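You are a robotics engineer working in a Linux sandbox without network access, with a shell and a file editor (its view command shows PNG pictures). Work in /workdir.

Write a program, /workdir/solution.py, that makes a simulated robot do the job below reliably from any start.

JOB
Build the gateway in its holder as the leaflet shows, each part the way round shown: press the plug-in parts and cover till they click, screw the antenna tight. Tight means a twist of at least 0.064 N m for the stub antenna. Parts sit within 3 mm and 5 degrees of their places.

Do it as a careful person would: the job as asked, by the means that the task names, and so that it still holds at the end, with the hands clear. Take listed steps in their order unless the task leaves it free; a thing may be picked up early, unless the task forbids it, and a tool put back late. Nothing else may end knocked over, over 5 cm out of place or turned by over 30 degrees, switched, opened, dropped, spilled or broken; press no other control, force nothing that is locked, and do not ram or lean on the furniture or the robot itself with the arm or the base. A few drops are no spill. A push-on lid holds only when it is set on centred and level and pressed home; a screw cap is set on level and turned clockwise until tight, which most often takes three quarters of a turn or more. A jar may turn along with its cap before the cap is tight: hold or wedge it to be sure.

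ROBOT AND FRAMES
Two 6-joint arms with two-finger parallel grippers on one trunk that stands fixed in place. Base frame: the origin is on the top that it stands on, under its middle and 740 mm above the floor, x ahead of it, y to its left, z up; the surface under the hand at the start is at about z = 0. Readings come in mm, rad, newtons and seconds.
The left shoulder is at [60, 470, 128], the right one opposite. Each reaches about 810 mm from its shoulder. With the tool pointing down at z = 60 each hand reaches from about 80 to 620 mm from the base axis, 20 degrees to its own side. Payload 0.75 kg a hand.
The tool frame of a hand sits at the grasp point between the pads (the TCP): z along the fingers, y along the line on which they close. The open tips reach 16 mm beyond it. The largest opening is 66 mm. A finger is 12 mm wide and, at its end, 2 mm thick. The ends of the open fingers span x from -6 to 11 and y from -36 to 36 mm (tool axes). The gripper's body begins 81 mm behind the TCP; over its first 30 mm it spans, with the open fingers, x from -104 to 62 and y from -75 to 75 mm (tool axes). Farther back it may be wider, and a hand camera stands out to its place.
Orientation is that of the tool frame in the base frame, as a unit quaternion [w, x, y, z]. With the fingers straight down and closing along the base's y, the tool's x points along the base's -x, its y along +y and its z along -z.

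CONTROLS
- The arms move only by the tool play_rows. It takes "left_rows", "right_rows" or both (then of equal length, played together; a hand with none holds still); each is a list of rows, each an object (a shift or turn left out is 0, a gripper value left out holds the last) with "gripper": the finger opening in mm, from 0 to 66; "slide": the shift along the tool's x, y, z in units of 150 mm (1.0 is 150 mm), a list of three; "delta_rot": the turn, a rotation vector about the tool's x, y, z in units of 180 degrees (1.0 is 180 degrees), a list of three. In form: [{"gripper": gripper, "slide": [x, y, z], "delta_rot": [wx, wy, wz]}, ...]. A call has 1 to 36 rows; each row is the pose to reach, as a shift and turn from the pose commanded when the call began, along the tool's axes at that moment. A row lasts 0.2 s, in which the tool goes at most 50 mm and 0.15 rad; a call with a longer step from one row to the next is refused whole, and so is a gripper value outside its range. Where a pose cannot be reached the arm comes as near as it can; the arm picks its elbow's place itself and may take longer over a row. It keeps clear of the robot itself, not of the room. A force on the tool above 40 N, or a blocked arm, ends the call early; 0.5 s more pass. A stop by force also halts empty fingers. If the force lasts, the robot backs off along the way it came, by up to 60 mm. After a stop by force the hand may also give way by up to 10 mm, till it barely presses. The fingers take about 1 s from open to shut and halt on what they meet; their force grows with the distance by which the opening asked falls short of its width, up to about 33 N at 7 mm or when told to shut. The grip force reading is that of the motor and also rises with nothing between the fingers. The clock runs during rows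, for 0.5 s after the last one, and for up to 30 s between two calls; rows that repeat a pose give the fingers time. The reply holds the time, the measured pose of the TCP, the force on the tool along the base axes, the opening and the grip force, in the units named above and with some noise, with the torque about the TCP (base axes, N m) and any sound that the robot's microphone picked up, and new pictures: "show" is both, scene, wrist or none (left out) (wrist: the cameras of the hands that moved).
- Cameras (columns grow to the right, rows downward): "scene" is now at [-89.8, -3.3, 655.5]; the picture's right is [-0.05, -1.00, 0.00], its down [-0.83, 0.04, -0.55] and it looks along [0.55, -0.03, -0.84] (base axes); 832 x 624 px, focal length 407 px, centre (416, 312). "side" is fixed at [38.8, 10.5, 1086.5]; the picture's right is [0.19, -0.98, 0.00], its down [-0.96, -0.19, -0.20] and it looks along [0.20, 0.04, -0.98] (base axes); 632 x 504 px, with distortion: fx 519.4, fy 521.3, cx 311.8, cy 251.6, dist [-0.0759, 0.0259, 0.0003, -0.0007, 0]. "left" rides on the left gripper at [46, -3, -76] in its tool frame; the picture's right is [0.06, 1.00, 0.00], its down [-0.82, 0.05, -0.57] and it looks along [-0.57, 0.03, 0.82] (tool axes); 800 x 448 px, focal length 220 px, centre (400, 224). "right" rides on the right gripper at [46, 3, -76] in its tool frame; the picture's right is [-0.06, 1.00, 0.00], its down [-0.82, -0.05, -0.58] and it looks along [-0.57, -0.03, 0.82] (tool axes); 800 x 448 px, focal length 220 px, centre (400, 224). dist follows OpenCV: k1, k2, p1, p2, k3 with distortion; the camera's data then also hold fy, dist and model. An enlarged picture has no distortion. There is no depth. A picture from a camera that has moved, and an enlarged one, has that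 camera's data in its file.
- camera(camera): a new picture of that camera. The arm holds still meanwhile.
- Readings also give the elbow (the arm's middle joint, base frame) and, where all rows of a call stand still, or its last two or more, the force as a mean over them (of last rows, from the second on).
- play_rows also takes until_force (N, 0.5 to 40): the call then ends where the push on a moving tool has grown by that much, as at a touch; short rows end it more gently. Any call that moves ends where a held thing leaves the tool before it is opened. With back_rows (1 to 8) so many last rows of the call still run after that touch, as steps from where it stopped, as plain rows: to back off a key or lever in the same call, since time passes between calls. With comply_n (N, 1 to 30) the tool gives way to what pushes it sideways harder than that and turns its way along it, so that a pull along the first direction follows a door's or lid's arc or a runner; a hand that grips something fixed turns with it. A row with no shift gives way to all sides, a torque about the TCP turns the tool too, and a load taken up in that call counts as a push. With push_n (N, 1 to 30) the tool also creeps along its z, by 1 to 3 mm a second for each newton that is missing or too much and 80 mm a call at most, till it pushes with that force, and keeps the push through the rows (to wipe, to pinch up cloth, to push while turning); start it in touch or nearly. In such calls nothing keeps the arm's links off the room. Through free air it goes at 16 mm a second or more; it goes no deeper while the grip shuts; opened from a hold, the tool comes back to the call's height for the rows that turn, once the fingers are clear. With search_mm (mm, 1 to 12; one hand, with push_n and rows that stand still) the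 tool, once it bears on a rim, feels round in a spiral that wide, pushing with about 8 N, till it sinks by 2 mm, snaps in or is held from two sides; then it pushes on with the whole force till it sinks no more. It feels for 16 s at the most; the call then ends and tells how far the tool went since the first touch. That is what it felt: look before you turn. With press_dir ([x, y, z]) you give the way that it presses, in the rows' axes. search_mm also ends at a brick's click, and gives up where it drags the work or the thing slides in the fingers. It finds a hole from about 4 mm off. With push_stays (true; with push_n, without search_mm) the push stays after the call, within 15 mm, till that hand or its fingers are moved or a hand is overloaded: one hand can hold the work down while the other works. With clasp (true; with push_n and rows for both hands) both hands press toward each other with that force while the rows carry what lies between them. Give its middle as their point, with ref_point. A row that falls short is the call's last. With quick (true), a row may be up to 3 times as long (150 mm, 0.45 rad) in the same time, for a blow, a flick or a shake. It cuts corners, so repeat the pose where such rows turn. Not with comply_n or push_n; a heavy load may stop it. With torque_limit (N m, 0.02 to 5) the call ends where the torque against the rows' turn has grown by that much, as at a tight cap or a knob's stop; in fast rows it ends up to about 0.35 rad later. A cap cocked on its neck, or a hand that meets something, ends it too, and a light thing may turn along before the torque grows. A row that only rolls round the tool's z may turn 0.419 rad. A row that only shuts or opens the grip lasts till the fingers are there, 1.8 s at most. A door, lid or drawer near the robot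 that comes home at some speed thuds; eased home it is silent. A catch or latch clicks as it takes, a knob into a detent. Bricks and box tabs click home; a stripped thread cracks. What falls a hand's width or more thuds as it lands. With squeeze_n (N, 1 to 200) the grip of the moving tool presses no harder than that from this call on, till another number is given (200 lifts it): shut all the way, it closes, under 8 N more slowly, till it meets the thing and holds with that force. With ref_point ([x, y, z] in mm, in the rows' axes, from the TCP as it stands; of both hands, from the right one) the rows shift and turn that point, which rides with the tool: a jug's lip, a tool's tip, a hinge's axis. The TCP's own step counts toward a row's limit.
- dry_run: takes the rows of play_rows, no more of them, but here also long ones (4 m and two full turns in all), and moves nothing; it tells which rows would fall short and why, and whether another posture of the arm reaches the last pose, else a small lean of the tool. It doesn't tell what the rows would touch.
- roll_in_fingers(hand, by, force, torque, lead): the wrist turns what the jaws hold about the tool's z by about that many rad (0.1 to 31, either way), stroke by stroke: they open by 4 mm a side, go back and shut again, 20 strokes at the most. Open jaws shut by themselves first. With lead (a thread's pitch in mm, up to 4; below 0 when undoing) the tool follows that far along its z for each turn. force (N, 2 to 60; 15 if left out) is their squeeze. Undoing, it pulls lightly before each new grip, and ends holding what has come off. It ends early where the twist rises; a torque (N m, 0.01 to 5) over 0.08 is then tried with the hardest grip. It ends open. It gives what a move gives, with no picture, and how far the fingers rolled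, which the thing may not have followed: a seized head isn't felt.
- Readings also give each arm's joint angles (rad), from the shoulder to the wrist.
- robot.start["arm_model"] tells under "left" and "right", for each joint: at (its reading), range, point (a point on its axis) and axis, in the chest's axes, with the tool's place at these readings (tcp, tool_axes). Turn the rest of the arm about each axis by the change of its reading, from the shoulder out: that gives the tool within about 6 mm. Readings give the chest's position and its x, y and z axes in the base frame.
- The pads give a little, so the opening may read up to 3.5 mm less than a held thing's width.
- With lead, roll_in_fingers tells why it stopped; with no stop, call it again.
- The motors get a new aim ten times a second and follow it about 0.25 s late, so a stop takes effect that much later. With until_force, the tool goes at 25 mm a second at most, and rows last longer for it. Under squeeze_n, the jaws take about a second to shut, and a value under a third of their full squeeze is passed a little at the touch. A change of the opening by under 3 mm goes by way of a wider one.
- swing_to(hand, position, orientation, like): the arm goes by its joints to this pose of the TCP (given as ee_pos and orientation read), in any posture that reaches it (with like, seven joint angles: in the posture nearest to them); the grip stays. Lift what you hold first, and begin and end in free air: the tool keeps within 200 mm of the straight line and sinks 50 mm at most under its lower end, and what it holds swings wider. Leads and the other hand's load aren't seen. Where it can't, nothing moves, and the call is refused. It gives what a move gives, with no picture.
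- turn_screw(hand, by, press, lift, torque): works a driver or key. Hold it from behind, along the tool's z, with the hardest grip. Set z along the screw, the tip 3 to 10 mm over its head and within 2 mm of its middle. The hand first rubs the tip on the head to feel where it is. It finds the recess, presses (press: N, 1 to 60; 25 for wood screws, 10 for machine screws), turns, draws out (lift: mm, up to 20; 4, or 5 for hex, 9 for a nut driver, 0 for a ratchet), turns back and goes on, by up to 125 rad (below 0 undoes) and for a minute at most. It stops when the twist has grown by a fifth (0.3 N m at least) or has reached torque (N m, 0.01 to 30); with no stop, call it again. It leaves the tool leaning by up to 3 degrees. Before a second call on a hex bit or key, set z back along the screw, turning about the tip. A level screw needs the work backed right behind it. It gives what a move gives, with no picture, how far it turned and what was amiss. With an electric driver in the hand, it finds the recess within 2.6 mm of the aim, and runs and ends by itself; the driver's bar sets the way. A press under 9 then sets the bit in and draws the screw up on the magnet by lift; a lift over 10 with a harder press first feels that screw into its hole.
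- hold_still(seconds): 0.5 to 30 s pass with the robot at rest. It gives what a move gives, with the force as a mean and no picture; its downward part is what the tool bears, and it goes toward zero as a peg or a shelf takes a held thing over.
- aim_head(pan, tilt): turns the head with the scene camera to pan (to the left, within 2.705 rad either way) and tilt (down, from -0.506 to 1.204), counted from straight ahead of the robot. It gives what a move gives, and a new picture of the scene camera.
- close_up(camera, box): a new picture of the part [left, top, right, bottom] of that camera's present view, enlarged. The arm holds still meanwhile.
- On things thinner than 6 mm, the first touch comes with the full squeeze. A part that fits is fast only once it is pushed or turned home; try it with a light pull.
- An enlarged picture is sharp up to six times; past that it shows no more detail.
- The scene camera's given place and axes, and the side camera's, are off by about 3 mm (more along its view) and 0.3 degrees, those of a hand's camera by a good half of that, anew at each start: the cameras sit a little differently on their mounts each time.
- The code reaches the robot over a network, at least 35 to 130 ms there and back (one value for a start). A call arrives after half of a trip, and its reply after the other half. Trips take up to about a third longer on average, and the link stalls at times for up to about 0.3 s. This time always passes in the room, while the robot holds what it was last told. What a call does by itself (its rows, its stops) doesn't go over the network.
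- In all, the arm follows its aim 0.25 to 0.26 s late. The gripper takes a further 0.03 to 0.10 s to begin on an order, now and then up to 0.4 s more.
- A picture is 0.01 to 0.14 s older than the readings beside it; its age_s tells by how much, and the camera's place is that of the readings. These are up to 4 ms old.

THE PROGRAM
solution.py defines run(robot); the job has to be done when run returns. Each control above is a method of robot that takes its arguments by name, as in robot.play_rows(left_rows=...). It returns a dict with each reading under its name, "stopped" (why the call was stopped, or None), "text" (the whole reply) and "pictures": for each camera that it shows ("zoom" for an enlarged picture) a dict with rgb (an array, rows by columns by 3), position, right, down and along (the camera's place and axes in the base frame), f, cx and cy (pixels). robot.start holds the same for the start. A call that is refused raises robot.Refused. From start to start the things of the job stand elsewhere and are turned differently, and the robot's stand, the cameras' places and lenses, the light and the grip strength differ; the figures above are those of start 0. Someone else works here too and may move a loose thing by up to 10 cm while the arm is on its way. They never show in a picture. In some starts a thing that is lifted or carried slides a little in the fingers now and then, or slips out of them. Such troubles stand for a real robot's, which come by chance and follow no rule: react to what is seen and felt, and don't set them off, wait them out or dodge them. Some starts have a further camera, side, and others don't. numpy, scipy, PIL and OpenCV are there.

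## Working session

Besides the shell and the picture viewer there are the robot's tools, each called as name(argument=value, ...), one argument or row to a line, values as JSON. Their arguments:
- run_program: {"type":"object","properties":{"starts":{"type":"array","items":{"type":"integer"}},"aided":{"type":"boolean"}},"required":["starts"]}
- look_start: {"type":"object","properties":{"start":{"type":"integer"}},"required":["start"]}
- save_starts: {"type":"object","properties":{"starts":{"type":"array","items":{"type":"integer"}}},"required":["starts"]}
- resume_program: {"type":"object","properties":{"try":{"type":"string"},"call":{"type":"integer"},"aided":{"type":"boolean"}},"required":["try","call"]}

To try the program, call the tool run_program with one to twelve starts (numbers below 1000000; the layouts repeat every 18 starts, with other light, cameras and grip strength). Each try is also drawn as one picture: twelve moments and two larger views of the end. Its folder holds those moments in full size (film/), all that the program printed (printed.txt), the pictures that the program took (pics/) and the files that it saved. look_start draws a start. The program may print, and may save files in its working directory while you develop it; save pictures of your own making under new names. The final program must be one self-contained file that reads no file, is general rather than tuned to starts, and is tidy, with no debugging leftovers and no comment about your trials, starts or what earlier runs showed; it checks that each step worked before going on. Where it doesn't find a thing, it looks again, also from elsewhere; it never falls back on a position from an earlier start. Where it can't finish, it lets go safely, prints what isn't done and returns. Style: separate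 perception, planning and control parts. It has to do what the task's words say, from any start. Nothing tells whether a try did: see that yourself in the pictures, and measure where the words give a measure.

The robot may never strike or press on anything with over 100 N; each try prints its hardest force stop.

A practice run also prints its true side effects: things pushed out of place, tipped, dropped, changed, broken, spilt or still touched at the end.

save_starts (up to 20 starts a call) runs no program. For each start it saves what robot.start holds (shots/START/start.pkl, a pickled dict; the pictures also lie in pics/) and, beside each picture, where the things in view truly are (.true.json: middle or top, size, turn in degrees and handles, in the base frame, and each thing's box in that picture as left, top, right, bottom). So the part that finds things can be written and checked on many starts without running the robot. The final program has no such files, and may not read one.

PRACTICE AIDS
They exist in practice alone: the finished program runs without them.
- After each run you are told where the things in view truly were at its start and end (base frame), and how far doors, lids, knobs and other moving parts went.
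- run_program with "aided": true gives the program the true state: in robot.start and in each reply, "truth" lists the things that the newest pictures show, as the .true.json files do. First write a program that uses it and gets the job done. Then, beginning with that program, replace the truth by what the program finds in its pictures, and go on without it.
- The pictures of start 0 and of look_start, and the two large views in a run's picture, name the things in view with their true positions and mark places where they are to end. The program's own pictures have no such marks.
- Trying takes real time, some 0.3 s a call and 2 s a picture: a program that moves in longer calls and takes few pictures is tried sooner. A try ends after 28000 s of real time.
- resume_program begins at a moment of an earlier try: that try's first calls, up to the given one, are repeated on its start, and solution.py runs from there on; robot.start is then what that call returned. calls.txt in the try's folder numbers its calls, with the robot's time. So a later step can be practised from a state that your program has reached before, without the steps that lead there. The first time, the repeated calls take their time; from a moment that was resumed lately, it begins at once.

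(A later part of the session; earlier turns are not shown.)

run_program(
  starts=[0,1,2,3,4,5,6,7,8],
  aided=true,
)

```text
start 0: the program ran to its end; ended at 7 s after 14 calls; force stops 0; side effects: none; picture: runs/011_start0/film.png
truly, at the start (base frame, mm): main board middle [116.0, 268.0, 16.0], turned -177.0 degrees; radio module middle [247.0, -271.0, 13.0], turned 177.0 degrees; input module middle [424.0, -56.0, 7.0], turned -85.0 degrees; relay middle [458.0, -233.0, 8.0], turned 176.0 degrees; relay middle [411.0, 48.0, 8.0], turned 66.0 degrees; backup cell middle [413.0, 101.0, 7.0], turned 47.0 degrees; gateway cover middle [366.0, 261.0, 19.0], turned 9.0 degrees; signal terminal middle [449.0, -4.0, 13.0], turned -156.0 degrees; power terminal middle [150.0, -278.0, 13.0], turned 110.0 degrees; stub antenna middle [371.0, -360.0, 35.0], turned -92.0 degrees; gateway housing middle [279.0, 0.0, 16.0], turned -90.0 degrees; gateway leaflet middle [613.0, 55.0, 133.0], turned -96.0 degrees; kitting mat middle [299.0, -282.0, 8.0], turned -92.0 degrees
truly, at the end (base frame, mm): main board middle [116.0, 268.0, 16.0], turned -177.0 degrees; radio module middle [247.0, -271.0, 13.0], turned 177.0 degrees; input module middle [424.0, -56.0, 7.0], turned -85.0 degrees; relay middle [458.0, -233.0, 8.0], turned 176.0 degrees; relay middle [411.0, 48.0, 8.0], turned 66.0 degrees; backup cell middle [413.0, 101.0, 7.0], turned 47.0 degrees; gateway cover middle [366.0, 261.0, 19.0], turned 9.0 degrees; signal terminal middle [449.0, -4.0, 13.0], turned -156.0 degrees; power terminal middle [150.0, -278.0, 13.0], turned 110.0 degrees; stub antenna middle [371.0, -360.0, 35.0], turned -92.0 degrees; kitting mat middle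 [299.0, -282.0, 8.0], turned -92.0 degrees
22.987370252609253

start 1: the program ran to its end; ended at 6 s after 14 calls; force stops 0; side effects: none; picture: runs/011_start1/film.png
truly, at the start (base frame, mm): main board middle [253.0, 252.0, 16.0], turned -46.0 degrees; radio module middle [488.0, -164.0, 7.0], turned -19.0 degrees; input module middle [238.0, -202.0, 13.0], turned -117.0 degrees; relay middle [162.0, 34.0, 8.0], turned 155.0 degrees; relay middle [244.0, -317.0, 14.0], turned 58.0 degrees; backup cell middle [502.0, -55.0, 7.0], turned -173.0 degrees; gateway cover middle [486.0, 351.0, 19.0], turned -8.0 degrees; signal terminal middle [464.0, -54.0, 13.0], turned 103.0 degrees; power terminal middle [80.0, -210.0, 13.0], turned 112.0 degrees; stub antenna middle [410.0, -299.0, 35.0], turned -91.0 degrees; gateway housing middle [329.0, 50.0, 16.0], turned -90.0 degrees; kitting mat middle [337.0, -223.0, 8.0], turned -91.0 degrees; gateway leaflet middle [659.0, 42.0, 133.0], turned -98.0 degrees
truly, at the end (base frame, mm): main board middle [253.0, 252.0, 16.0], turned -46.0 degrees; radio module middle [488.0, -164.0, 7.0], turned -19.0 degrees; input module middle [238.0, -202.0, 13.0], turned -117.0 degrees; relay middle [162.0, 34.0, 8.0], turned 155.0 degrees; relay middle [244.0, -317.0, 14.0], turned 58.0 degrees; backup cell middle [502.0, -55.0, 7.0], turned -173.0 degrees; gateway cover middle [486.0, 351.0, 19.0], turned -8.0 degrees; signal terminal middle [464.0, -54.0, 13.0], turned 103.0 degrees; power terminal middle [80.0, -210.0, 13.0], turned 112.0 degrees; stub antenna middle [410.0, -299.0, 35.0], turned -91.0 degrees; kitting mat middle [337.0, -223.0, 8.0], turned -91.0 degrees
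20.320517539978027

start 2: the program ran to its end; ended at 7 s after 14 calls; force stops 0; side effects: none; picture: runs/011_start2/film.png
truly, at the start (base frame, mm): main board middle [230.0, 179.0, 16.0], turned -73.0 degrees; radio module middle [423.0, -220.0, 13.0], turned -112.0 degrees; input module middle [267.0, -354.0, 13.0], turned -44.0 degrees; relay middle [338.0, -528.0, 8.0], turned -120.0 degrees; relay middle [125.0, -217.0, 8.0], turned 97.0 degrees; backup cell middle [250.0, -223.0, 13.0], turned -21.0 degrees; gateway cover middle [431.0, 197.0, 19.0], turned -95.0 degrees; signal terminal middle [410.0, -57.0, 13.0], turned -22.0 degrees; power terminal middle [330.0, -474.0, 13.0], turned -93.0 degrees; stub antenna middle [428.0, -370.0, 35.0], turned -79.0 degrees; gateway housing middle [279.0, -50.0, 16.0], turned -90.0 degrees; kitting mat middle [341.0, -310.0, 8.0], turned -79.0 degrees; gateway leaflet middle [625.0, -46.0, 133.0], turned -87.0 degrees
truly, at the end (base frame, mm): main board middle [230.0, 179.0, 16.0], turned -73.0 degrees; radio module middle [423.0, -220.0, 13.0], turned -112.0 degrees; input module middle [267.0, -354.0, 13.0], turned -44.0 degrees; relay middle [338.0, -528.0, 8.0], turned -120.0 degrees; relay middle [125.0, -217.0, 8.0], turned 97.0 degrees; backup cell middle [250.0, -223.0, 13.0], turned -21.0 degrees; gateway cover middle [431.0, 197.0, 19.0], turned -95.0 degrees; signal terminal middle [410.0, -57.0, 13.0], turned -22.0 degrees; power terminal middle [330.0, -474.0, 13.0], turned -93.0 degrees; stub antenna middle [428.0, -370.0, 35.0], turned -79.0 degrees; kitting mat middle [341.0, -310.0, 8.0], turned -79.0 degrees
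23.97536063194275

start 3: the program ran to its end; ended at 7 s after 14 calls; force stops 0; side effects: none; picture: runs/011_start3/film.png
truly, at the start (base frame, mm): main board middle [168.0, 165.0, 16.0], turned 122.0 degrees; radio module middle [453.0, -238.0, 11.0], turned -73.0 degrees; input module middle [186.0, -44.0, 7.0], turned -178.0 degrees; relay middle [237.0, -19.0, 8.0], turned -68.0 degrees; relay middle [188.0, -356.0, 8.0], turned -131.0 degrees; backup cell middle [500.0, -172.0, 7.0], turned -113.0 degrees; gateway cover middle [319.0, 321.0, 19.0], turned -2.0 degrees; signal terminal middle [533.0, -65.0, 13.0], turned -64.0 degrees; power terminal middle [298.0, -114.0, 19.0], turned 151.0 degrees; stub antenna middle [415.0, -295.0, 35.0], turned -90.0 degrees; gateway housing middle [329.0, 50.0, 16.0], turned -90.0 degrees; kitting mat middle [340.0, -220.0, 8.0], turned -90.0 degrees; gateway leaflet middle [665.0, 38.0, 133.0], turned -89.0 degrees
truly, at the end (base frame, mm): main board middle [168.0, 165.0, 16.0], turned 122.0 degrees; radio module middle [453.0, -238.0, 11.0], turned -73.0 degrees; input module middle [186.0, -44.0, 7.0], turned -178.0 degrees; relay middle [237.0, -19.0, 8.0], turned -68.0 degrees; relay middle [188.0, -356.0, 8.0], turned -131.0 degrees; backup cell middle [500.0, -172.0, 7.0], turned -113.0 degrees; gateway cover middle [319.0, 321.0, 19.0], turned -2.0 degrees; signal terminal middle [533.0, -65.0, 13.0], turned -64.0 degrees; power terminal middle [298.0, -114.0, 19.0], turned 151.0 degrees; stub antenna middle [415.0, -295.0, 35.0], turned -90.0 degrees; kitting mat middle [340.0, -220.0, 8.0], turned -90.0 degrees
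22.803314685821533

start 4: the program ran to its end; ended at 7 s after 14 calls; force stops 0; side effects: none; picture: runs/011_start4/film.png
truly, at the start (base frame, mm): main board middle [61.0, 110.0, 16.0], turned -172.0 degrees; radio module middle [346.0, -386.0, 7.0], turned -26.0 degrees; input module middle [63.0, -316.0, 11.0], turned -167.0 degrees; relay middle [69.0, -107.0, 14.0], turned 54.0 degrees; relay middle [360.0, 116.0, 8.0], turned -94.0 degrees; backup cell middle [363.0, 9.0, 7.0], turned -84.0 degrees; gateway cover middle [301.0, 302.0, 19.0], turned -132.0 degrees; signal terminal middle [73.0, 18.0, 13.0], turned 87.0 degrees; power terminal middle [149.0, -322.0, 8.0], turned 95.0 degrees; stub antenna middle [242.0, -260.0, 35.0], turned -86.0 degrees; gateway housing middle [229.0, 50.0, 16.0], turned -90.0 degrees; gateway leaflet middle [550.0, 60.0, 133.0], turned -79.0 degrees; kitting mat middle [162.0, -190.0, 8.0], turned -86.0 degrees
truly, at the end (base frame, mm): main board middle [61.0, 110.0, 16.0], turned -172.0 degrees; radio module middle [346.0, -386.0, 7.0], turned -26.0 degrees; input module middle [63.0, -316.0, 11.0], turned -167.0 degrees; relay middle [69.0, -107.0, 14.0], turned 54.0 degrees; relay middle [360.0, 116.0, 8.0], turned -94.0 degrees; backup cell middle [363.0, 9.0, 7.0], turned -84.0 degrees; gateway cover middle [301.0, 302.0, 19.0], turned -132.0 degrees; signal terminal middle [73.0, 18.0, 13.0], turned 87.0 degrees; power terminal middle [149.0, -322.0, 8.0], turned 95.0 degrees; stub antenna middle [242.0, -260.0, 35.0], turned -86.0 degrees
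25.329360723495483

start 5: the program ran to its end; ended at 7 s after 14 calls; force stops 0; side effects: none; picture: runs/011_start5/film.png
truly, at the start (base frame, mm): main board middle [27.0, 151.0, 16.0], turned 74.0 degrees; radio module middle [170.0, -311.0, 13.0], turned 71.0 degrees; input module middle [270.0, -106.0, 11.0], turned -13.0 degrees; relay middle [285.0, -407.0, 8.0], turned 62.0 degrees; relay middle [385.0, 97.0, 8.0], turned -94.0 degrees; backup cell middle [355.0, 15.0, 7.0], turned -54.0 degrees; gateway cover middle [324.0, 260.0, 19.0], turned 131.0 degrees; signal terminal middle [40.0, -144.0, 13.0], turned 129.0 degrees; power terminal middle [317.0, -233.0, 21.0], turned 124.0 degrees; stub antenna middle [316.0, -306.0, 35.0], turned -92.0 degrees; gateway leaflet middle [527.0, -65.0, 133.0], turned -90.0 degrees; gateway housing middle [229.0, 50.0, 16.0], turned -90.0 degrees; kitting mat middle [243.0, -228.0, 8.0], turned -92.0 degrees
truly, at the end (base frame, mm): main board middle [27.0, 151.0, 16.0], turned 74.0 degrees; radio module middle [170.0, -311.0, 13.0], turned 71.0 degrees; input module middle [270.0, -106.0, 11.0], turned -13.0 degrees; relay middle [285.0, -407.0, 8.0], turned 62.0 degrees; relay middle [385.0, 97.0, 8.0], turned -94.0 degrees; backup cell middle [355.0, 15.0, 7.0], turned -54.0 degrees; gateway cover middle [324.0, 260.0, 19.0], turned 131.0 degrees; signal terminal middle [40.0, -144.0, 13.0], turned 129.0 degrees; power terminal middle [317.0, -233.0, 21.0], turned 124.0 degrees; stub antenna middle [316.0, -306.0, 35.0], turned -92.0 degrees; kitting mat middle [243.0, -228.0, 8.0], turned -92.0 degrees
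23.812415599822998

start 6: the program ran to its end; ended at 6 s after 14 calls; force stops 0; side effects: none; picture: runs/011_start6/film.png
truly, at the start (base frame, mm): main board middle [178.0, 285.0, 16.0], turned 75.0 degrees; radio module middle [477.0, -143.0, 7.0], turned -97.0 degrees; input module middle [431.0, -377.0, 15.0], turned 146.0 degrees; relay middle [58.0, -340.0, 8.0], turned -16.0 degrees; relay middle [303.0, -166.0, 12.0], turned 79.0 degrees; backup cell middle [425.0, -165.0, 7.0], turned 155.0 degrees; gateway cover middle [336.0, 205.0, 19.0], turned -3.0 degrees; signal terminal middle [277.0, -216.0, 13.0], turned -122.0 degrees; power terminal middle [238.0, -156.0, 13.0], turned -68.0 degrees; stub antenna middle [426.0, -436.0, 35.0], turned -88.0 degrees; gateway housing middle [329.0, -50.0, 16.0], turned -90.0 degrees; kitting mat middle [348.0, -364.0, 8.0], turned -88.0 degrees; gateway leaflet middle [646.0, -59.0, 133.0], turned -101.0 degrees
truly, at the end (base frame, mm): main board middle [178.0, 285.0, 16.0], turned 75.0 degrees; radio module middle [477.0, -143.0, 7.0], turned -97.0 degrees; input module middle [431.0, -377.0, 15.0], turned 146.0 degrees; relay middle [58.0, -340.0, 8.0], turned -16.0 degrees; relay middle [303.0, -166.0, 12.0], turned 79.0 degrees; backup cell middle [425.0, -165.0, 7.0], turned 155.0 degrees; gateway cover middle [336.0, 205.0, 19.0], turned -3.0 degrees; signal terminal middle [277.0, -216.0, 13.0], turned -122.0 degrees; power terminal middle [238.0, -156.0, 13.0], turned -68.0 degrees; stub antenna middle [426.0, -436.0, 35.0], turned -88.0 degrees; kitting mat middle [348.0, -364.0, 8.0], turned -88.0 degrees
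20.557504177093506

start 7: the program ran to its end; ended at 7 s after 14 calls; force stops 0; side effects: none; picture: runs/011_start7/film.png
truly, at the start (base frame, mm): main board middle [111.0, 204.0, 16.0], turned -41.0 degrees; radio module middle [129.0, -96.0, 7.0], turned -142.0 degrees; input module middle [253.0, -130.0, 11.0], turned 51.0 degrees; relay middle [249.0, 45.0, 7.0], turned 107.0 degrees; relay middle [225.0, -344.0, 8.0], turned 45.0 degrees; backup cell middle [489.0, -313.0, 11.0], turned 5.0 degrees; gateway cover middle [399.0, 411.0, 19.0], turned -126.0 degrees; signal terminal middle [497.0, -261.0, 6.0], turned -179.0 degrees; power terminal middle [472.0, -109.0, 19.0], turned -117.0 degrees; stub antenna middle [450.0, -290.0, 35.0], turned -90.0 degrees; gateway housing middle [329.0, 50.0, 16.0], turned -90.0 degrees; kitting mat middle [375.0, -215.0, 8.0], turned -90.0 degrees; gateway leaflet middle [647.0, -11.0, 133.0], turned -81.0 degrees
truly, at the end (base frame, mm): main board middle [111.0, 204.0, 16.0], turned -41.0 degrees; radio module middle [129.0, -96.0, 7.0], turned -142.0 degrees; input module middle [253.0, -130.0, 11.0], turned 51.0 degrees; relay middle [249.0, 45.0, 7.0], turned 107.0 degrees; relay middle [225.0, -344.0, 8.0], turned 45.0 degrees; backup cell middle [489.0, -313.0, 11.0], turned 5.0 degrees; gateway cover middle [399.0, 411.0, 19.0], turned -126.0 degrees; signal terminal middle [497.0, -261.0, 6.0], turned -179.0 degrees; power terminal middle [472.0, -109.0, 19.0], turned -117.0 degrees; stub antenna middle [450.0, -290.0, 35.0], turned -90.0 degrees; kitting mat middle [375.0, -215.0, 8.0], turned -90.0 degrees
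17.922435760498047

start 8: the program ran to its end; ended at 7 s after 14 calls; force stops 0; side effects: none; picture: runs/011_start8/film.png
truly, at the start (base frame, mm): main board middle [200.0, 236.0, 16.0], turned 104.0 degrees; radio module middle [580.0, -203.0, 7.0], turned 7.0 degrees; input module middle [447.0, -118.0, 11.0], turned -156.0 degrees; relay middle [258.0, -210.0, 14.0], turned -68.0 degrees; relay middle [124.0, -98.0, 8.0], turned 86.0 degrees; backup cell middle [616.0, -311.0, 7.0], turned -112.0 degrees; gateway cover middle [413.0, 297.0, 19.0], turned 74.0 degrees; signal terminal middle [516.0, -117.0, 13.0], turned -152.0 degrees; power terminal middle [327.0, -267.0, 19.0], turned -120.0 degrees; stub antenna middle [426.0, -307.0, 35.0], turned -82.0 degrees; kitting mat middle [342.0, -242.0, 8.0], turned -82.0 degrees; gateway housing middle [329.0, 50.0, 16.0], turned -90.0 degrees; gateway leaflet middle [655.0, 110.0, 133.0], turned -91.0 degrees
truly, at the end (base frame, mm): main board middle [200.0, 236.0, 16.0], turned 104.0 degrees; radio module middle [580.0, -203.0, 7.0], turned 7.0 degrees; input module middle [447.0, -118.0, 11.0], turned -156.0 degrees; relay middle [258.0, -210.0, 14.0], turned -68.0 degrees; relay middle [124.0, -98.0, 8.0], turned 86.0 degrees; backup cell middle [616.0, -311.0, 7.0], turned -112.0 degrees; gateway cover middle [413.0, 297.0, 19.0], turned 74.0 degrees; signal terminal middle [516.0, -117.0, 13.0], turned -152.0 degrees; power terminal middle [327.0, -267.0, 19.0], turned -120.0 degrees; stub antenna middle [426.0, -307.0, 35.0], turned -82.0 degrees; kitting mat middle [342.0, -242.0, 8.0], turned -82.0 degrees
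21.404671669006348
```

```bash
cd /workdir && ls -la . src dev runs | head -120 && wc -l src/*.py && cat src/a_geometry.py src/b_model.py
```

```text
.:
total 44
drwxr-xr-x  9 agent agent 4096 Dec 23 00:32 .
drwxr-xr-x 22 root  root  4096 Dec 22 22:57 ..
drwxr-xr-x  2 agent agent 4096 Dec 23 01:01 dev
drwxr-xr-x  2 agent agent 4096 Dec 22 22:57 pics
drwxr-xr-x 22 agent agent 4096 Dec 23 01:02 runs
drwxr-xr-x 20 agent agent 4096 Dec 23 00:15 shots
-rw-r--r--  1 agent agent 6360 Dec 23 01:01 solution.py
drwxr-xr-x  2 agent agent 4096 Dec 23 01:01 src
drwxr-xr-x  3 agent agent 4096 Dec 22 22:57 start0
drwxr-xr-x  2 agent agent 4096 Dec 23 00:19 view

dev:
total 344548
drwxr-xr-x 2 agent agent      4096 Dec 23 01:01 .
drwxr-xr-x 9 agent agent      4096 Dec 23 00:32 ..
-rw-r--r-- 1 agent agent  80098030 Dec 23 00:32 board.pkl
-rw-r--r-- 1 agent agent  80098187 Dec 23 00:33 board2.pkl
-rw-r--r-- 1 agent agent 133879750 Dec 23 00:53 board3.pkl
-rw-r--r-- 1 agent agent      1788 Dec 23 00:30 dl.py
-rw-r--r-- 1 agent agent       768 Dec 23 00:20 e1.py
-rw-r--r-- 1 agent agent      1819 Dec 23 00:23 e2.py
-rw-r--r-- 1 agent agent      1577 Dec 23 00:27 e3.py
-rw-r--r-- 1 agent agent      2256 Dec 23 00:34 e4.py
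-rw-r--r-- 1 agent agent      1345 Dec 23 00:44 e5.py
-rw-r--r-- 1 agent agent       594 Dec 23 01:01 e6.py
-rw-r--r-- 1 agent agent      5766 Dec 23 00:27 explib.py
-rw-r--r-- 1 agent agent  58589917 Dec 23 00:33 holder.pkl
-rw-r--r-- 1 agent agent     10192 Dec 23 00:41 id.pkl
-rw-r--r-- 1 agent agent      1735 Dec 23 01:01 lib.py
-rw-r--r-- 1 agent agent       930 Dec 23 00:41 plot.py
-rw-r--r-- 1 agent agent     11771 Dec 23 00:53 pm.py
-rw-r--r-- 1 agent agent       732 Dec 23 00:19 sheet.py
-rw-r--r-- 1 agent agent       230 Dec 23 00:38 t1.py
-rw-r--r-- 1 agent agent      1216 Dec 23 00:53 t10.py
-rw-r--r-- 1 agent agent      1242 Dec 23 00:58 t11.py
-rw-r--r-- 1 agent agent       600 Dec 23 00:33 t2.py
-rw-r--r-- 1 agent agent      1472 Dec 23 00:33 t3.py
-rw-r--r-- 1 agent agent      4751 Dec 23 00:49 t4.py
-rw-r--r-- 1 agent agent      1550 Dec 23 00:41 t5.py
-rw-r--r-- 1 agent agent      1390 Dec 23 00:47 t6.py
-rw-r--r-- 1 agent agent       670 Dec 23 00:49 t7.py
-rw-r--r-- 1 agent agent      1622 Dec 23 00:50 t8.py
-rw-r--r-- 1 agent agent      1057 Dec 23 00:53 t9.py

runs:
total 88
drwxr-xr-x 22 agent agent 4096 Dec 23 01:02 .
drwxr-xr-x  9 agent agent 4096 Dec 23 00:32 ..
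drwxr-xr-x  3 agent agent 4096 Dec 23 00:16 002_start7
drwxr-xr-x  4 agent agent 4096 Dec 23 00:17 003_start0
drwxr-xr-x  4 agent agent 4096 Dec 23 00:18 004_start0
drwxr-xr-x  4 agent agent 4096 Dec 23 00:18 004_start7
drwxr-xr-x  4 agent agent 4096 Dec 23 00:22 005_start0
drwxr-xr-x  4 agent agent 4096 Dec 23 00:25 006_start0
drwxr-xr-x  4 agent agent 4096 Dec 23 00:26 006_start11
drwxr-xr-x  4 agent agent 4096 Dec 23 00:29 007_start9
drwxr-xr-x  4 agent agent 4096 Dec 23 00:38 008_start0
drwxr-xr-x  4 agent agent 4096 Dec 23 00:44 009_start0
drwxr-xr-x  4 agent agent 4096 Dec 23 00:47 010_start0
drwxr-xr-x  4 agent agent 4096 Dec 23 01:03 011_start0
drwxr-xr-x  4 agent agent 4096 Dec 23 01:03 011_start1
drwxr-xr-x  4 agent agent 4096 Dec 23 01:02 011_start2
drwxr-xr-x  4 agent agent 4096 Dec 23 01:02 011_start3
drwxr-xr-x  4 agent agent 4096 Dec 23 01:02 011_start4
drwxr-xr-x  4 agent agent 4096 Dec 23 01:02 011_start5
drwxr-xr-x  4 agent agent 4096 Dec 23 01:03 011_start6
drwxr-xr-x  4 agent agent 4096 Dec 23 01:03 011_start7
drwxr-xr-x  4 agent agent 4096 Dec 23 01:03 011_start8

src:
total 60
drwxr-xr-x 2 agent agent  4096 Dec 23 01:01 .
drwxr-xr-x 9 agent agent  4096 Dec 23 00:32 ..
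-rw-r--r-- 1 agent agent  2202 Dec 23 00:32 a_geometry.py
-rw-r--r-- 1 agent agent  4392 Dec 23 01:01 b_model.py
-rw-r--r-- 1 agent agent 11695 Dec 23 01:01 c_parts.py
-rw-r--r-- 1 agent agent 12673 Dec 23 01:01 d_fit.py
-rw-r--r-- 1 agent agent  8783 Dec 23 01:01 e_find.py
   82 src/a_geometry.py
   92 src/b_model.py
  249 src/c_parts.py
  224 src/d_fit.py
  162 src/e_find.py
  809 total
"""Builds the gateway shown on the leaflet with a two-armed robot.

Parts of this file: geometry, shape models, perception, planning, control, and the job itself.
Lengths are in mm. A pose is a 4 x 4 matrix.
"""
import itertools
import math
import re

import cv2
import numpy as np
from scipy.spatial.transform import Rotation

# ======================================================================================
# Geometry
# ======================================================================================

UP = np.array([0.0, 0.0, 1.0])


def turn(vector):
    """Rotation matrix of a rotation vector (rad)."""
    return cv2.Rodrigues(np.asarray(vector, float).reshape(3, 1))[0]


def turn_vector(matrix):
    return Rotation.from_matrix(matrix[:3, :3]).as_rotvec()


def pose(rotation=None, position=(0, 0, 0)):
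    result = np.eye(4)
    if rotation is not None:
        result[:3, :3] = rotation[:3, :3]
    result[:3, 3] = position
    return result


def shift(x=0.0, y=0.0, z=0.0):
    return pose(None, (x, y, z))


def about(axis, degrees):
    return pose(turn(np.eye(3)["xyz".index(axis)] * math.radians(degrees)))


def inverse(p):
    return pose(p[:3, :3].T, -p[:3, :3].T @ p[:3, 3])


def apply(p, points):
    return np.asarray(points, float) @ p[:3, :3].T + p[:3, 3]


def difference(a, b):
    """Shift and turn, along the common frame's axes, that lead from pose b to pose a."""
    return np.r_[a[:3, 3] - b[:3, 3], turn_vector(a[:3, :3] @ b[:3, :3].T)]


def nudged(p, step):
    """Pose p after a shift and a turn about its own origin, along the common frame's axes."""
    return pose(turn(step[3:]) @ p[:3, :3], p[:3, 3] + step[:3])


def apart(a, b):
    """Distance (mm) and angle (degrees) between two poses."""
    step = difference(a, b)
    return float(np.linalg.norm(step[:3])), math.degrees(np.linalg.norm(step[3:]))


def heading(vector):
    return math.degrees(math.atan2(vector[1], vector[0]))


def lean(vector):
    """Angle in degrees between a unit vector and the vertical."""
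    return math.degrees(math.acos(np.clip(vector[2], -1, 1)))


def unit(vectors):
    return vectors / np.maximum(np.linalg.norm(vectors, axis=-1, keepdims=True), 1e-9)


# ======================================================================================
# Shape models
# ======================================================================================


def rectangle(x, y, length, width, corner=0.0):
    a, b = length / 2, width / 2
    points = [(a, -b), (a, b), (-a, b), (-a, -b)]
    if corner:
        c = corner
        points = [(a, c - b), (a, b - c), (a - c, b), (c - a, b), (-a, b - c), (-a, c - b), (c - a, -b), (a - c, -b)]
    return np.array(points) + (x, y)


def circle(x, y, diameter, sides=12):
    angles = (np.arange(sides) + 0.5) * 2 * math.pi / sides
    radius = diameter / (1 + math.cos(math.pi / sides))
    return np.c_[np.cos(angles), np.sin(angles)] * radius + (x, y)


class Solid:
    """A convex body made of stacked rings of corners, each running counter-clockwise.

    trust weighs its edges in a fit; creases tells whether the edges inside its outline show.
    """

    def __init__(self, rings, colour, trust=1.0, creases=True):
        self.rings, self.colour, self.trust, self.creases = rings, colour, trust, creases
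        following = np.roll(rings, -1, axis=1)
        sides = unit(np.cross(following[:-1] - rings[:-1], rings[1:] - rings[:-1])).reshape(-1, 3)
        top = unit(np.cross(rings[0, 1] - rings[0, 0], rings[0, 2] - rings[0, 1]))
        self.normals = np.vstack([sides, top, -top])
        anchors = np.vstack([rings[:-1].reshape(-1, 3), rings[-1, 0], rings[0, 0]])
        self.offsets = np.sum(self.normals * anchors, axis=1)
        self.corners = rings.reshape(-1, 3)
        self.flat = np.linalg.norm(rings[-1, 0] - rings[0, 0]) < 0.1
        if self.flat:
            self.edges = np.stack([rings[-1], following[-1]], axis=1)
        else:
            self.edges = np.concatenate([np.stack([rings, following], axis=2).reshape(-1, 2, 3),
                                         np.stack([rings[:-1], rings[1:]], axis=2).reshape(-1, 2, 3)])


class Model:
    """A thing as a set of coloured solids."""

    def __init__(self):
        self.solids = []

    def stack(self, levels, colour, place=np.eye(4), **options):
        rings = np.array([np.c_[outline, np.full(len(outline), z)] for outline, z in levels])
        self.solids.append(Solid(apply(place, rings), colour, **options))

    def prism(self, outline, bottom, top, colour, **options):
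        self.stack([(outline, bottom), (outline, top)], colour, **options)

    def block(self, x, y, length, width, bottom, top, colour, bevel=0.0, **options):
        if not bevel:
            self.prism(rectangle(x, y, length, width), bottom, top, colour, **options)
            return
        outer = rectangle(x, y, length, width, bevel)
        inner = rectangle(x, y, length - 2 * bevel, width - 2 * bevel, bevel / 3)
        self.stack([(inner, bottom), (outer, bottom + bevel), (outer, top - bevel), (inner, top)], colour, **options)

    def mark(self, outline, z, colour, layer=1, **options):
        self.prism(outline, z, z + 0.01 * layer, colour, **options)

    def rim(self, x, y, length, width, wall, bottom, top, colour, chamfer=0.0, **options):
        """Four walls round an opening of the given length and width, chamfered on the inside."""
        levels = [(wall, bottom), (wall, top)]
        if chamfer:
            levels = [(wall, bottom), (wall, top - chamfer), (wall - chamfer, top)]
        for side in (-1, 1):
            self.stack([(rectangle(x + side * (length / 2 + wall - thick / 2), y, thick, width + 2 * wall), z)
                        for thick, z in levels], colour, **options)
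            self.stack([(rectangle(x, y + side * (width / 2 + wall - thick / 2), length + 2 * wall, thick), z)
                        for thick, z in levels], colour, **options)

    def add(self, other, place, trust=1.0):
        self.solids += [Solid(apply(place, s.rings), s.colour, s.trust * trust, s.creases) for s in other.solids]

    @property
    def corners(self):
        return np.vstack([solid.corners for solid in self.solids])

    def skin(self, spacing):
        """Points spread over the model's edges."""
        ends = np.concatenate([solid.edges for solid in self.solids if not solid.flat])
        points = np.vstack([np.linspace(a, b, int(np.linalg.norm(b - a) / spacing) + 2) for a, b in ends])
        return points[np.unique(np.round(points / spacing * 2), axis=0, return_index=True)[1]]
```

```bash
cd /workdir && cat src/c_parts.py
```

```text
# ======================================================================================
# The kit and the robot's own shape. A part's origin is the middle of its underside.
# ======================================================================================

TABLE, MAT = (82, 114, 148), (186, 138, 140)
BLACK, CHARCOAL, SLATE, GREY, LIGHT = (36, 36, 43), (62, 60, 66), (88, 92, 98), (150, 150, 148), (195, 195, 192)
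WHITE, GOLD, COPPER, RED = (222, 220, 216), (225, 190, 115), (170, 115, 62), (190, 64, 59)
YELLOW, ORANGE, PURPLE = (210, 172, 60), (205, 110, 55), (108, 68, 155)
GREEN, BLUE, GREEN_PAD, BLUE_PAD = (75, 150, 80), (85, 130, 195), (95, 175, 112), (95, 140, 215)

ON_FRONT, ALONG_X = about("x", 90), about("y", 90)
BOARD_LEVEL, PCB = 15.0, 1.6
RADIO_AT, INPUT_AT, RELAYS_AT, CELL_AT = (-47, -3.5), (47, -3.5), ((-8, 29), (28, 29)), (-45, 29)
SIGNAL_AT, POWER_AT, POST_AT = (-40, -31), (30, -31), (61, 32)
FINGERTIP = np.array([3.3, 0.0, 16.0])


def holder_model():
    """The holder with the housing in it."""
    m = Model()
    m.block(0, 0, 206, 130, 0, 8, GREY, bevel=0.7, creases=False)
    for a, b in itertools.product((-1, 1), repeat=2):
        m.block(a * 84.45, b * 39.45, 7.7, 27.7, 8, 13.4, WHITE, bevel=0.5, creases=False)
        m.block(a * 69.9, b * 49.5, 19.4, 7.7, 8, 13.4, WHITE, bevel=0.5, creases=False)
        m.prism(circle(a * 96.7, b * 57.8, 8.5), 8, 8.6, (105, 105, 102), creases=False, trust=0.4)
    m.block(0, 0, 160, 90, 8, 11, SLATE, creases=False)
    m.rim(0, 0, 148.4, 78.5, 5.8, 11, BOARD_LEVEL, SLATE)
    m.rim(0, 0, 148.4, 78.5, 2.2, BOARD_LEVEL, 19.4, SLATE)
    m.block(0, -46.1, 15.7, 2, 8, 11.7, RED, creases=False)
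    for x, y in ((-68, 33), (66, -32), (68, 33), (-66, -32)):
        m.prism(circle(x, y, 7.2), 11, BOARD_LEVEL, SLATE)
    for x, y in ((-68, 33), (66, -32)):
        m.stack([(circle(x, y, 3.7), BOARD_LEVEL), (circle(x, y, 3.7), 18), (circle(x, y, 1.5), 24)], GREY,
                creases=False)
    return m


def board_model():
    m, floor = Model(), PCB + 0.1
    m.block(0.1, 0, 146, 76.2, 0, PCB, (72, 125, 90), trust=0.5, creases=False)
    for (x, y), pad in ((RADIO_AT, GREEN_PAD), (INPUT_AT, BLUE_PAD)):
        m.rim(x, y, 46.1, 32.1, 2.0, PCB, 3.9, BLACK, chamfer=1.3)
        m.mark(rectangle(x, y, 46.1, 32.1), floor, pad, trust=0)
        m.mark(rectangle(x + 19.65, y, 5.3, 19.35), floor, WHITE, 2)
        for i, side in itertools.product(range(6), (-1, 1)):
            m.mark(circle(x + (i - 2.5) * 5.71, y + side * 8, 2.45, 8), floor, GOLD, 2)
    for x, y in RELAYS_AT:
        m.rim(x, y, 20.1, 13.1, 2.0, PCB, 3.9, BLACK, chamfer=1.1)
        m.mark(rectangle(x, y, 20.1, 13.1), floor, CHARCOAL, trust=0)
        for a, b in itertools.product((-1, 1), repeat=2):
            m.mark(circle(x + a * 6, y + b * 2.87, 2.45, 8), floor, GOLD, 2)
    x, y = CELL_AT
    m.rim(x, y, 25.1, 14.5, 2.1, PCB, 4.1, BLACK, chamfer=1.1)
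    m.mark(rectangle(x, y, 25.1, 14.5), floor, CHARCOAL, trust=0)
    m.mark(rectangle(x + 8.5, y, 8.1, 14.2), floor, RED, 2)
    for a, b in itertools.product((-1, 1), repeat=2):
        m.block(x + a * 9.5, y + b * 8, 3.6, 0.8, 4.1, 11, None, trust=0)
    for (x, y), ways, colour in ((SIGNAL_AT, 4, GREEN), (POWER_AT, 3, ORANGE)):
        m.rim(x, y, 5.1 * ways + 0.6, 11.6, 1.65, PCB, 7.25, colour, chamfer=1.4)
        m.mark(rectangle(x, y, 5.1 * ways + 0.6, 11.6), floor, colour, trust=0)
        for i in range(ways):
            m.mark(circle(x + (i - (ways - 1) / 2) * 5.08, y, 2.45, 8), floor, (185, 160, 85), 2)
    m.block(0, -3, 22.1, 27.9, PCB, 20.1, (52, 50, 58), bevel=0.85, creases=False)
    for x, y in ((-67.6, 32.9), (65.8, -31.8)):
        m.mark(circle(x, y, 4.1), PCB, None, trust=0.5)
    m.prism(circle(*POST_AT, 5.9), PCB, 29, (150, 125, 50), creases=False, trust=0.5)
    return m


def module_model(circuit, label):
    m = Model()
    m.block(0, 0, 46, 32, 0, 7.15, BLACK, bevel=0.85, creases=False)
    m.mark(rectangle(0, 0, 43, 29), 7.15, circuit, trust=0.3)
    m.block(-7.8, 0, 24.9, 22.45, 7.15, 14.2, (70, 72, 78), creases=False, trust=0.1)
    m.mark(rectangle(-7.8, 0, 24.9, 22.45), 14.2, (170, 172, 178), trust=0.3)
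    m.mark(rectangle(-7.8, 0, 23.6, 21.1), 14.2, label, 2)
    m.block(17.4, 0, 7.7, 20.25, 7.15, 14.2, (70, 72, 75), creases=False, trust=0.1)
    m.mark(rectangle(17.4, 0, 7.7, 20.25), 14.2, LIGHT)
    m.mark(rectangle(17.4, 0, 5.57, 18.1), 14.2, (48, 48, 50), 2)
    return m


def relay_model():
    m = Model()
    m.block(0, 0, 20, 12.9, 0, 16, YELLOW, bevel=0.4)
    for side in (-1, 1):
        m.mark(rectangle(side * 7.1, 0, 2, 8.15), 16, (48, 44, 42))
    return m


def cell_model():
    m = Model()
    m.prism(circle(-7.25, 0, 14.5, 24), -12.5, 5.35, PURPLE, place=ALONG_X)
    m.prism(circle(-7.25, 0, 14.5, 24), 5.35, 11.35, RED, place=ALONG_X)
    return m


def cover_model():
    m = Model()
    m.block(0, 0, 160, 45, 0, 38, LIGHT)
    m.block(0, -33.75, 160, 22.5, 0, 12.7, LIGHT)
    m.block(0, 33.75, 160, 22.5, 0, 23.85, LIGHT)
    m.mark(rectangle(0, 0, 144.8, 30), 38, (55, 60, 72))
    m.mark(rectangle(*SIGNAL_AT, 22.6, 13.2), 12.7, (55, 65, 75))
    m.mark(rectangle(*POWER_AT, 17.5, 13.2), 12.7, (55, 65, 75))
    m.mark(circle(*POST_AT, 8.7), 23.85, (45, 45, 52))
    return m


def terminal_model(ways, colour):
    m = Model()
    m.block(0, 0, 5.08 * ways - 0.2, 10.9, 0, 24.9, colour, bevel=0.45)
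    for i in range(ways):
        x = (i - (ways - 1) / 2) * 5.08
        m.mark(circle(x, 0, 3.6), 24.9, (48, 48, 44))
        for face in (ON_FRONT, about("z", 180) @ ON_FRONT):
            m.mark(rectangle(x, 16.6, 3.05, 4.05), 5.45, BLACK, place=face)
    return m


def antenna_model():
    m = Model()
    m.prism(circle(0, 0, 11.6, 20), 0, 9.6, COPPER, creases=False)
    m.stack([(circle(0, 0, diameter, 20), z) for diameter, z in ((11.9, 9.6), (11.4, 50), (9.5, 56.1), (4, 58))],
            (42, 41, 46), creases=False)
    return m


def leaflet_model():
    m = Model()
    m.stack([(rectangle(0, -95.5, 420, 2), 0), (rectangle(0, 38, 420, 2), 265)], WHITE, creases=False)
    return m


def leaflet_bulk():
    m = Model()
    m.stack([(rectangle(0, 0, 420, 193), 0), (rectangle(0, 38, 420, 2), 265)], None)
    return m


def finger_model(gap):
    """Both fingers in the tool's frame."""
    m, colour = Model(), (40, 41, 48)
    knuckle = np.array([(19.2, -38.8), (-20.7, -38.8), (-26.8, -55.8), (18.7, -59), (25.6, -54.8), (27.1, -50.8),
                        (26.1, -46.3)])
    for side in (-1, 1):
        def section(back, front, inner, outer):
            return rectangle((back + front) / 2, side * (gap + inner + outer) / 2, front - back, outer - inner)

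        m.stack([(section(-20.7, 19.2, 5.8, 25.1), -38.8), (section(-1.5, 8.4, -0.15, 1.4), 15.9)], colour,
                creases=False)
        near, far = sorted((-side * (gap / 2 + 6.5), -side * (gap / 2 + 25.2)))
        m.prism(knuckle, near, far, colour, trust=0, place=ON_FRONT)
        m.prism(section(-22.3, 18.7, 8, 25.2), -97, -58, colour, trust=0)
    return m


def gripper_model():
    """The gripper's rail, its two cameras and the wrist, in the tool's frame."""
    m = Model()
    m.block(0, 0, 60, 150, -115, -81, None)
    m.block(-64, 0, 80, 50, -150, -81, None)
    m.block(45, 0, 34, 30, -105, -64, None)
    m.block(0, 0, 80, 80, -240, -115, None)
    return m


def stand_model(shoulders, head):
    """The mast that leans back to the head, and the feet of the arms."""
    m = Model()
    m.prism(circle(0, 0, 105), 0, 10, BLACK)
    m.stack([(circle(0, 0, 70), 0), (circle(head[0] - 40, head[1], 70), head[2] - 60)], BLACK)
    for x, y, z in shoulders:
        m.prism(circle(x, y, 225, 8), 0, 22, BLACK)
        m.prism(circle(x, y, 150), 22, z + 30, BLACK)
    return m


class Kind:
    """What is known of one sort of thing.

    areas: how many square mm of which colours a view from above shows of it.
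    rests: the turns in which it may lie, the usual one first. period: the turn after which it looks the same.
    holds: where the fingertips go, along which of its axes they close, and its width there.
    entry: the height above its seat at which it meets its guides. force: the hardest push to seat it (N).
    """

    def __init__(self, name, model, areas, rests=(), period=360, holds=(), entry=0.0, force=0.0, bulk=None):
        self.name, self.model, self.areas, self.period = name, model, areas, period
        self.rests = [np.eye(4)] + list(rests)
        self.holds, self.entry, self.force, self.bulk = holds, entry, force, bulk or model
        self.corners = model.corners
        low, high = self.corners.min(0), self.corners.max(0)
        self.middle, self.size = (low + high) / 2, high - low
        self.span = float(np.linalg.norm(self.size))
        self.small = self.span < 80

    def resting(self, rest, yaw, position):
        """Its pose with the middle over a position and the lowest corner at that position's height."""
        turned = about("z", yaw) @ rest
        middle = apply(turned, self.middle)
        return shift(*(position - np.r_[middle[:2], apply(turned, self.corners)[:, 2].min()])) @ turned

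    def lowest(self, place):
        return float(apply(place, self.corners)[:, 2].min())


TOPPLED = (about("x", 90), about("y", 90), about("x", 180))
LEAFLET = Kind("leaflet", leaflet_model(), {LIGHT: 60000}, bulk=leaflet_bulk())
HOLDER = Kind("holder", holder_model(), {LIGHT: 9000, SLATE: 9000})
BOARD = Kind("main board", board_model(), {GREEN: 3500, BLUE: 700},
             holds=[((0, -3, 9), "y", 28), ((0, -3, 9), "x", 22)], entry=9, force=12)
INPUT = Kind("input module", module_model((35, 50, 90), BLUE), {BLUE: 250, BLACK: 500}, TOPPLED,
             holds=[((-6, 0, 8.8), "y", 22.5)], entry=2.4, force=32)
RADIO = Kind("radio module", module_model((55, 85, 62), (72, 138, 78)), {GREEN: 450, BLACK: 400}, TOPPLED,
             holds=[((-6, 0, 8.8), "y", 22.5)], entry=2.4, force=32)
RELAY = Kind("relay", relay_model(), {YELLOW: 300}, TOPPLED, period=180,
             holds=[((0, 0, 7), "x", 20), ((0, 0, 7), "y", 13)], entry=2.4, force=32)
CELL = Kind("backup cell", cell_model(), {PURPLE: 200}, (about("y", 90), about("y", -90)),
            holds=[((0, 0, 5.5), "y", 14.5)], entry=9.5, force=32)
COVER = Kind("cover", cover_model(), {LIGHT: 9000, BLACK: 2000},
             holds=[((0, 0, 27.5), "y", 45)], entry=8.5, force=36)
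SIGNAL = Kind("signal terminal", terminal_model(4, GREEN), {GREEN: 350}, TOPPLED, period=180,
              holds=[((0, 0, 16), "x", 20.2), ((0, 0, 16), "y", 11)], entry=11.1, force=32)
POWER = Kind("power terminal", terminal_model(3, ORANGE), {ORANGE: 250}, TOPPLED, period=180,
             holds=[((0, 0, 16), "x", 15.1), ((0, 0, 16), "y", 11)], entry=11.1, force=32)
ANTENNA = Kind("stub antenna", antenna_model(), {BLACK: 450}, (about("y", 90),), period=0,
               holds=[((0, 0, 32), "y", 11.7)], entry=7)


def on_board(spot, z=PCB):
    return shift(*spot, BOARD_LEVEL + z)


# The leaflet's steps in their order, each with the part's seat in the holder's frame.
STEPS = [(BOARD, shift(z=BOARD_LEVEL)), (INPUT, on_board(INPUT_AT)), (RADIO, on_board(RADIO_AT)),
         (RELAY, on_board(RELAYS_AT[0])), (RELAY, on_board(RELAYS_AT[1])), (CELL, on_board(CELL_AT)),
         (COVER, shift(z=BOARD_LEVEL)), (SIGNAL, on_board(SIGNAL_AT)), (POWER, on_board(POWER_AT)),
         (ANTENNA, on_board(POST_AT, 24))]
ANTENNA_TORQUE = 0.064


class Thing:
    """One thing of the job, its seat, and where it was last seen (None while it is lost)."""

    def __init__(self, kind, seat=None):
        self.kind, self.seat, self.pose, self.fitted = kind, seat, None, False
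```

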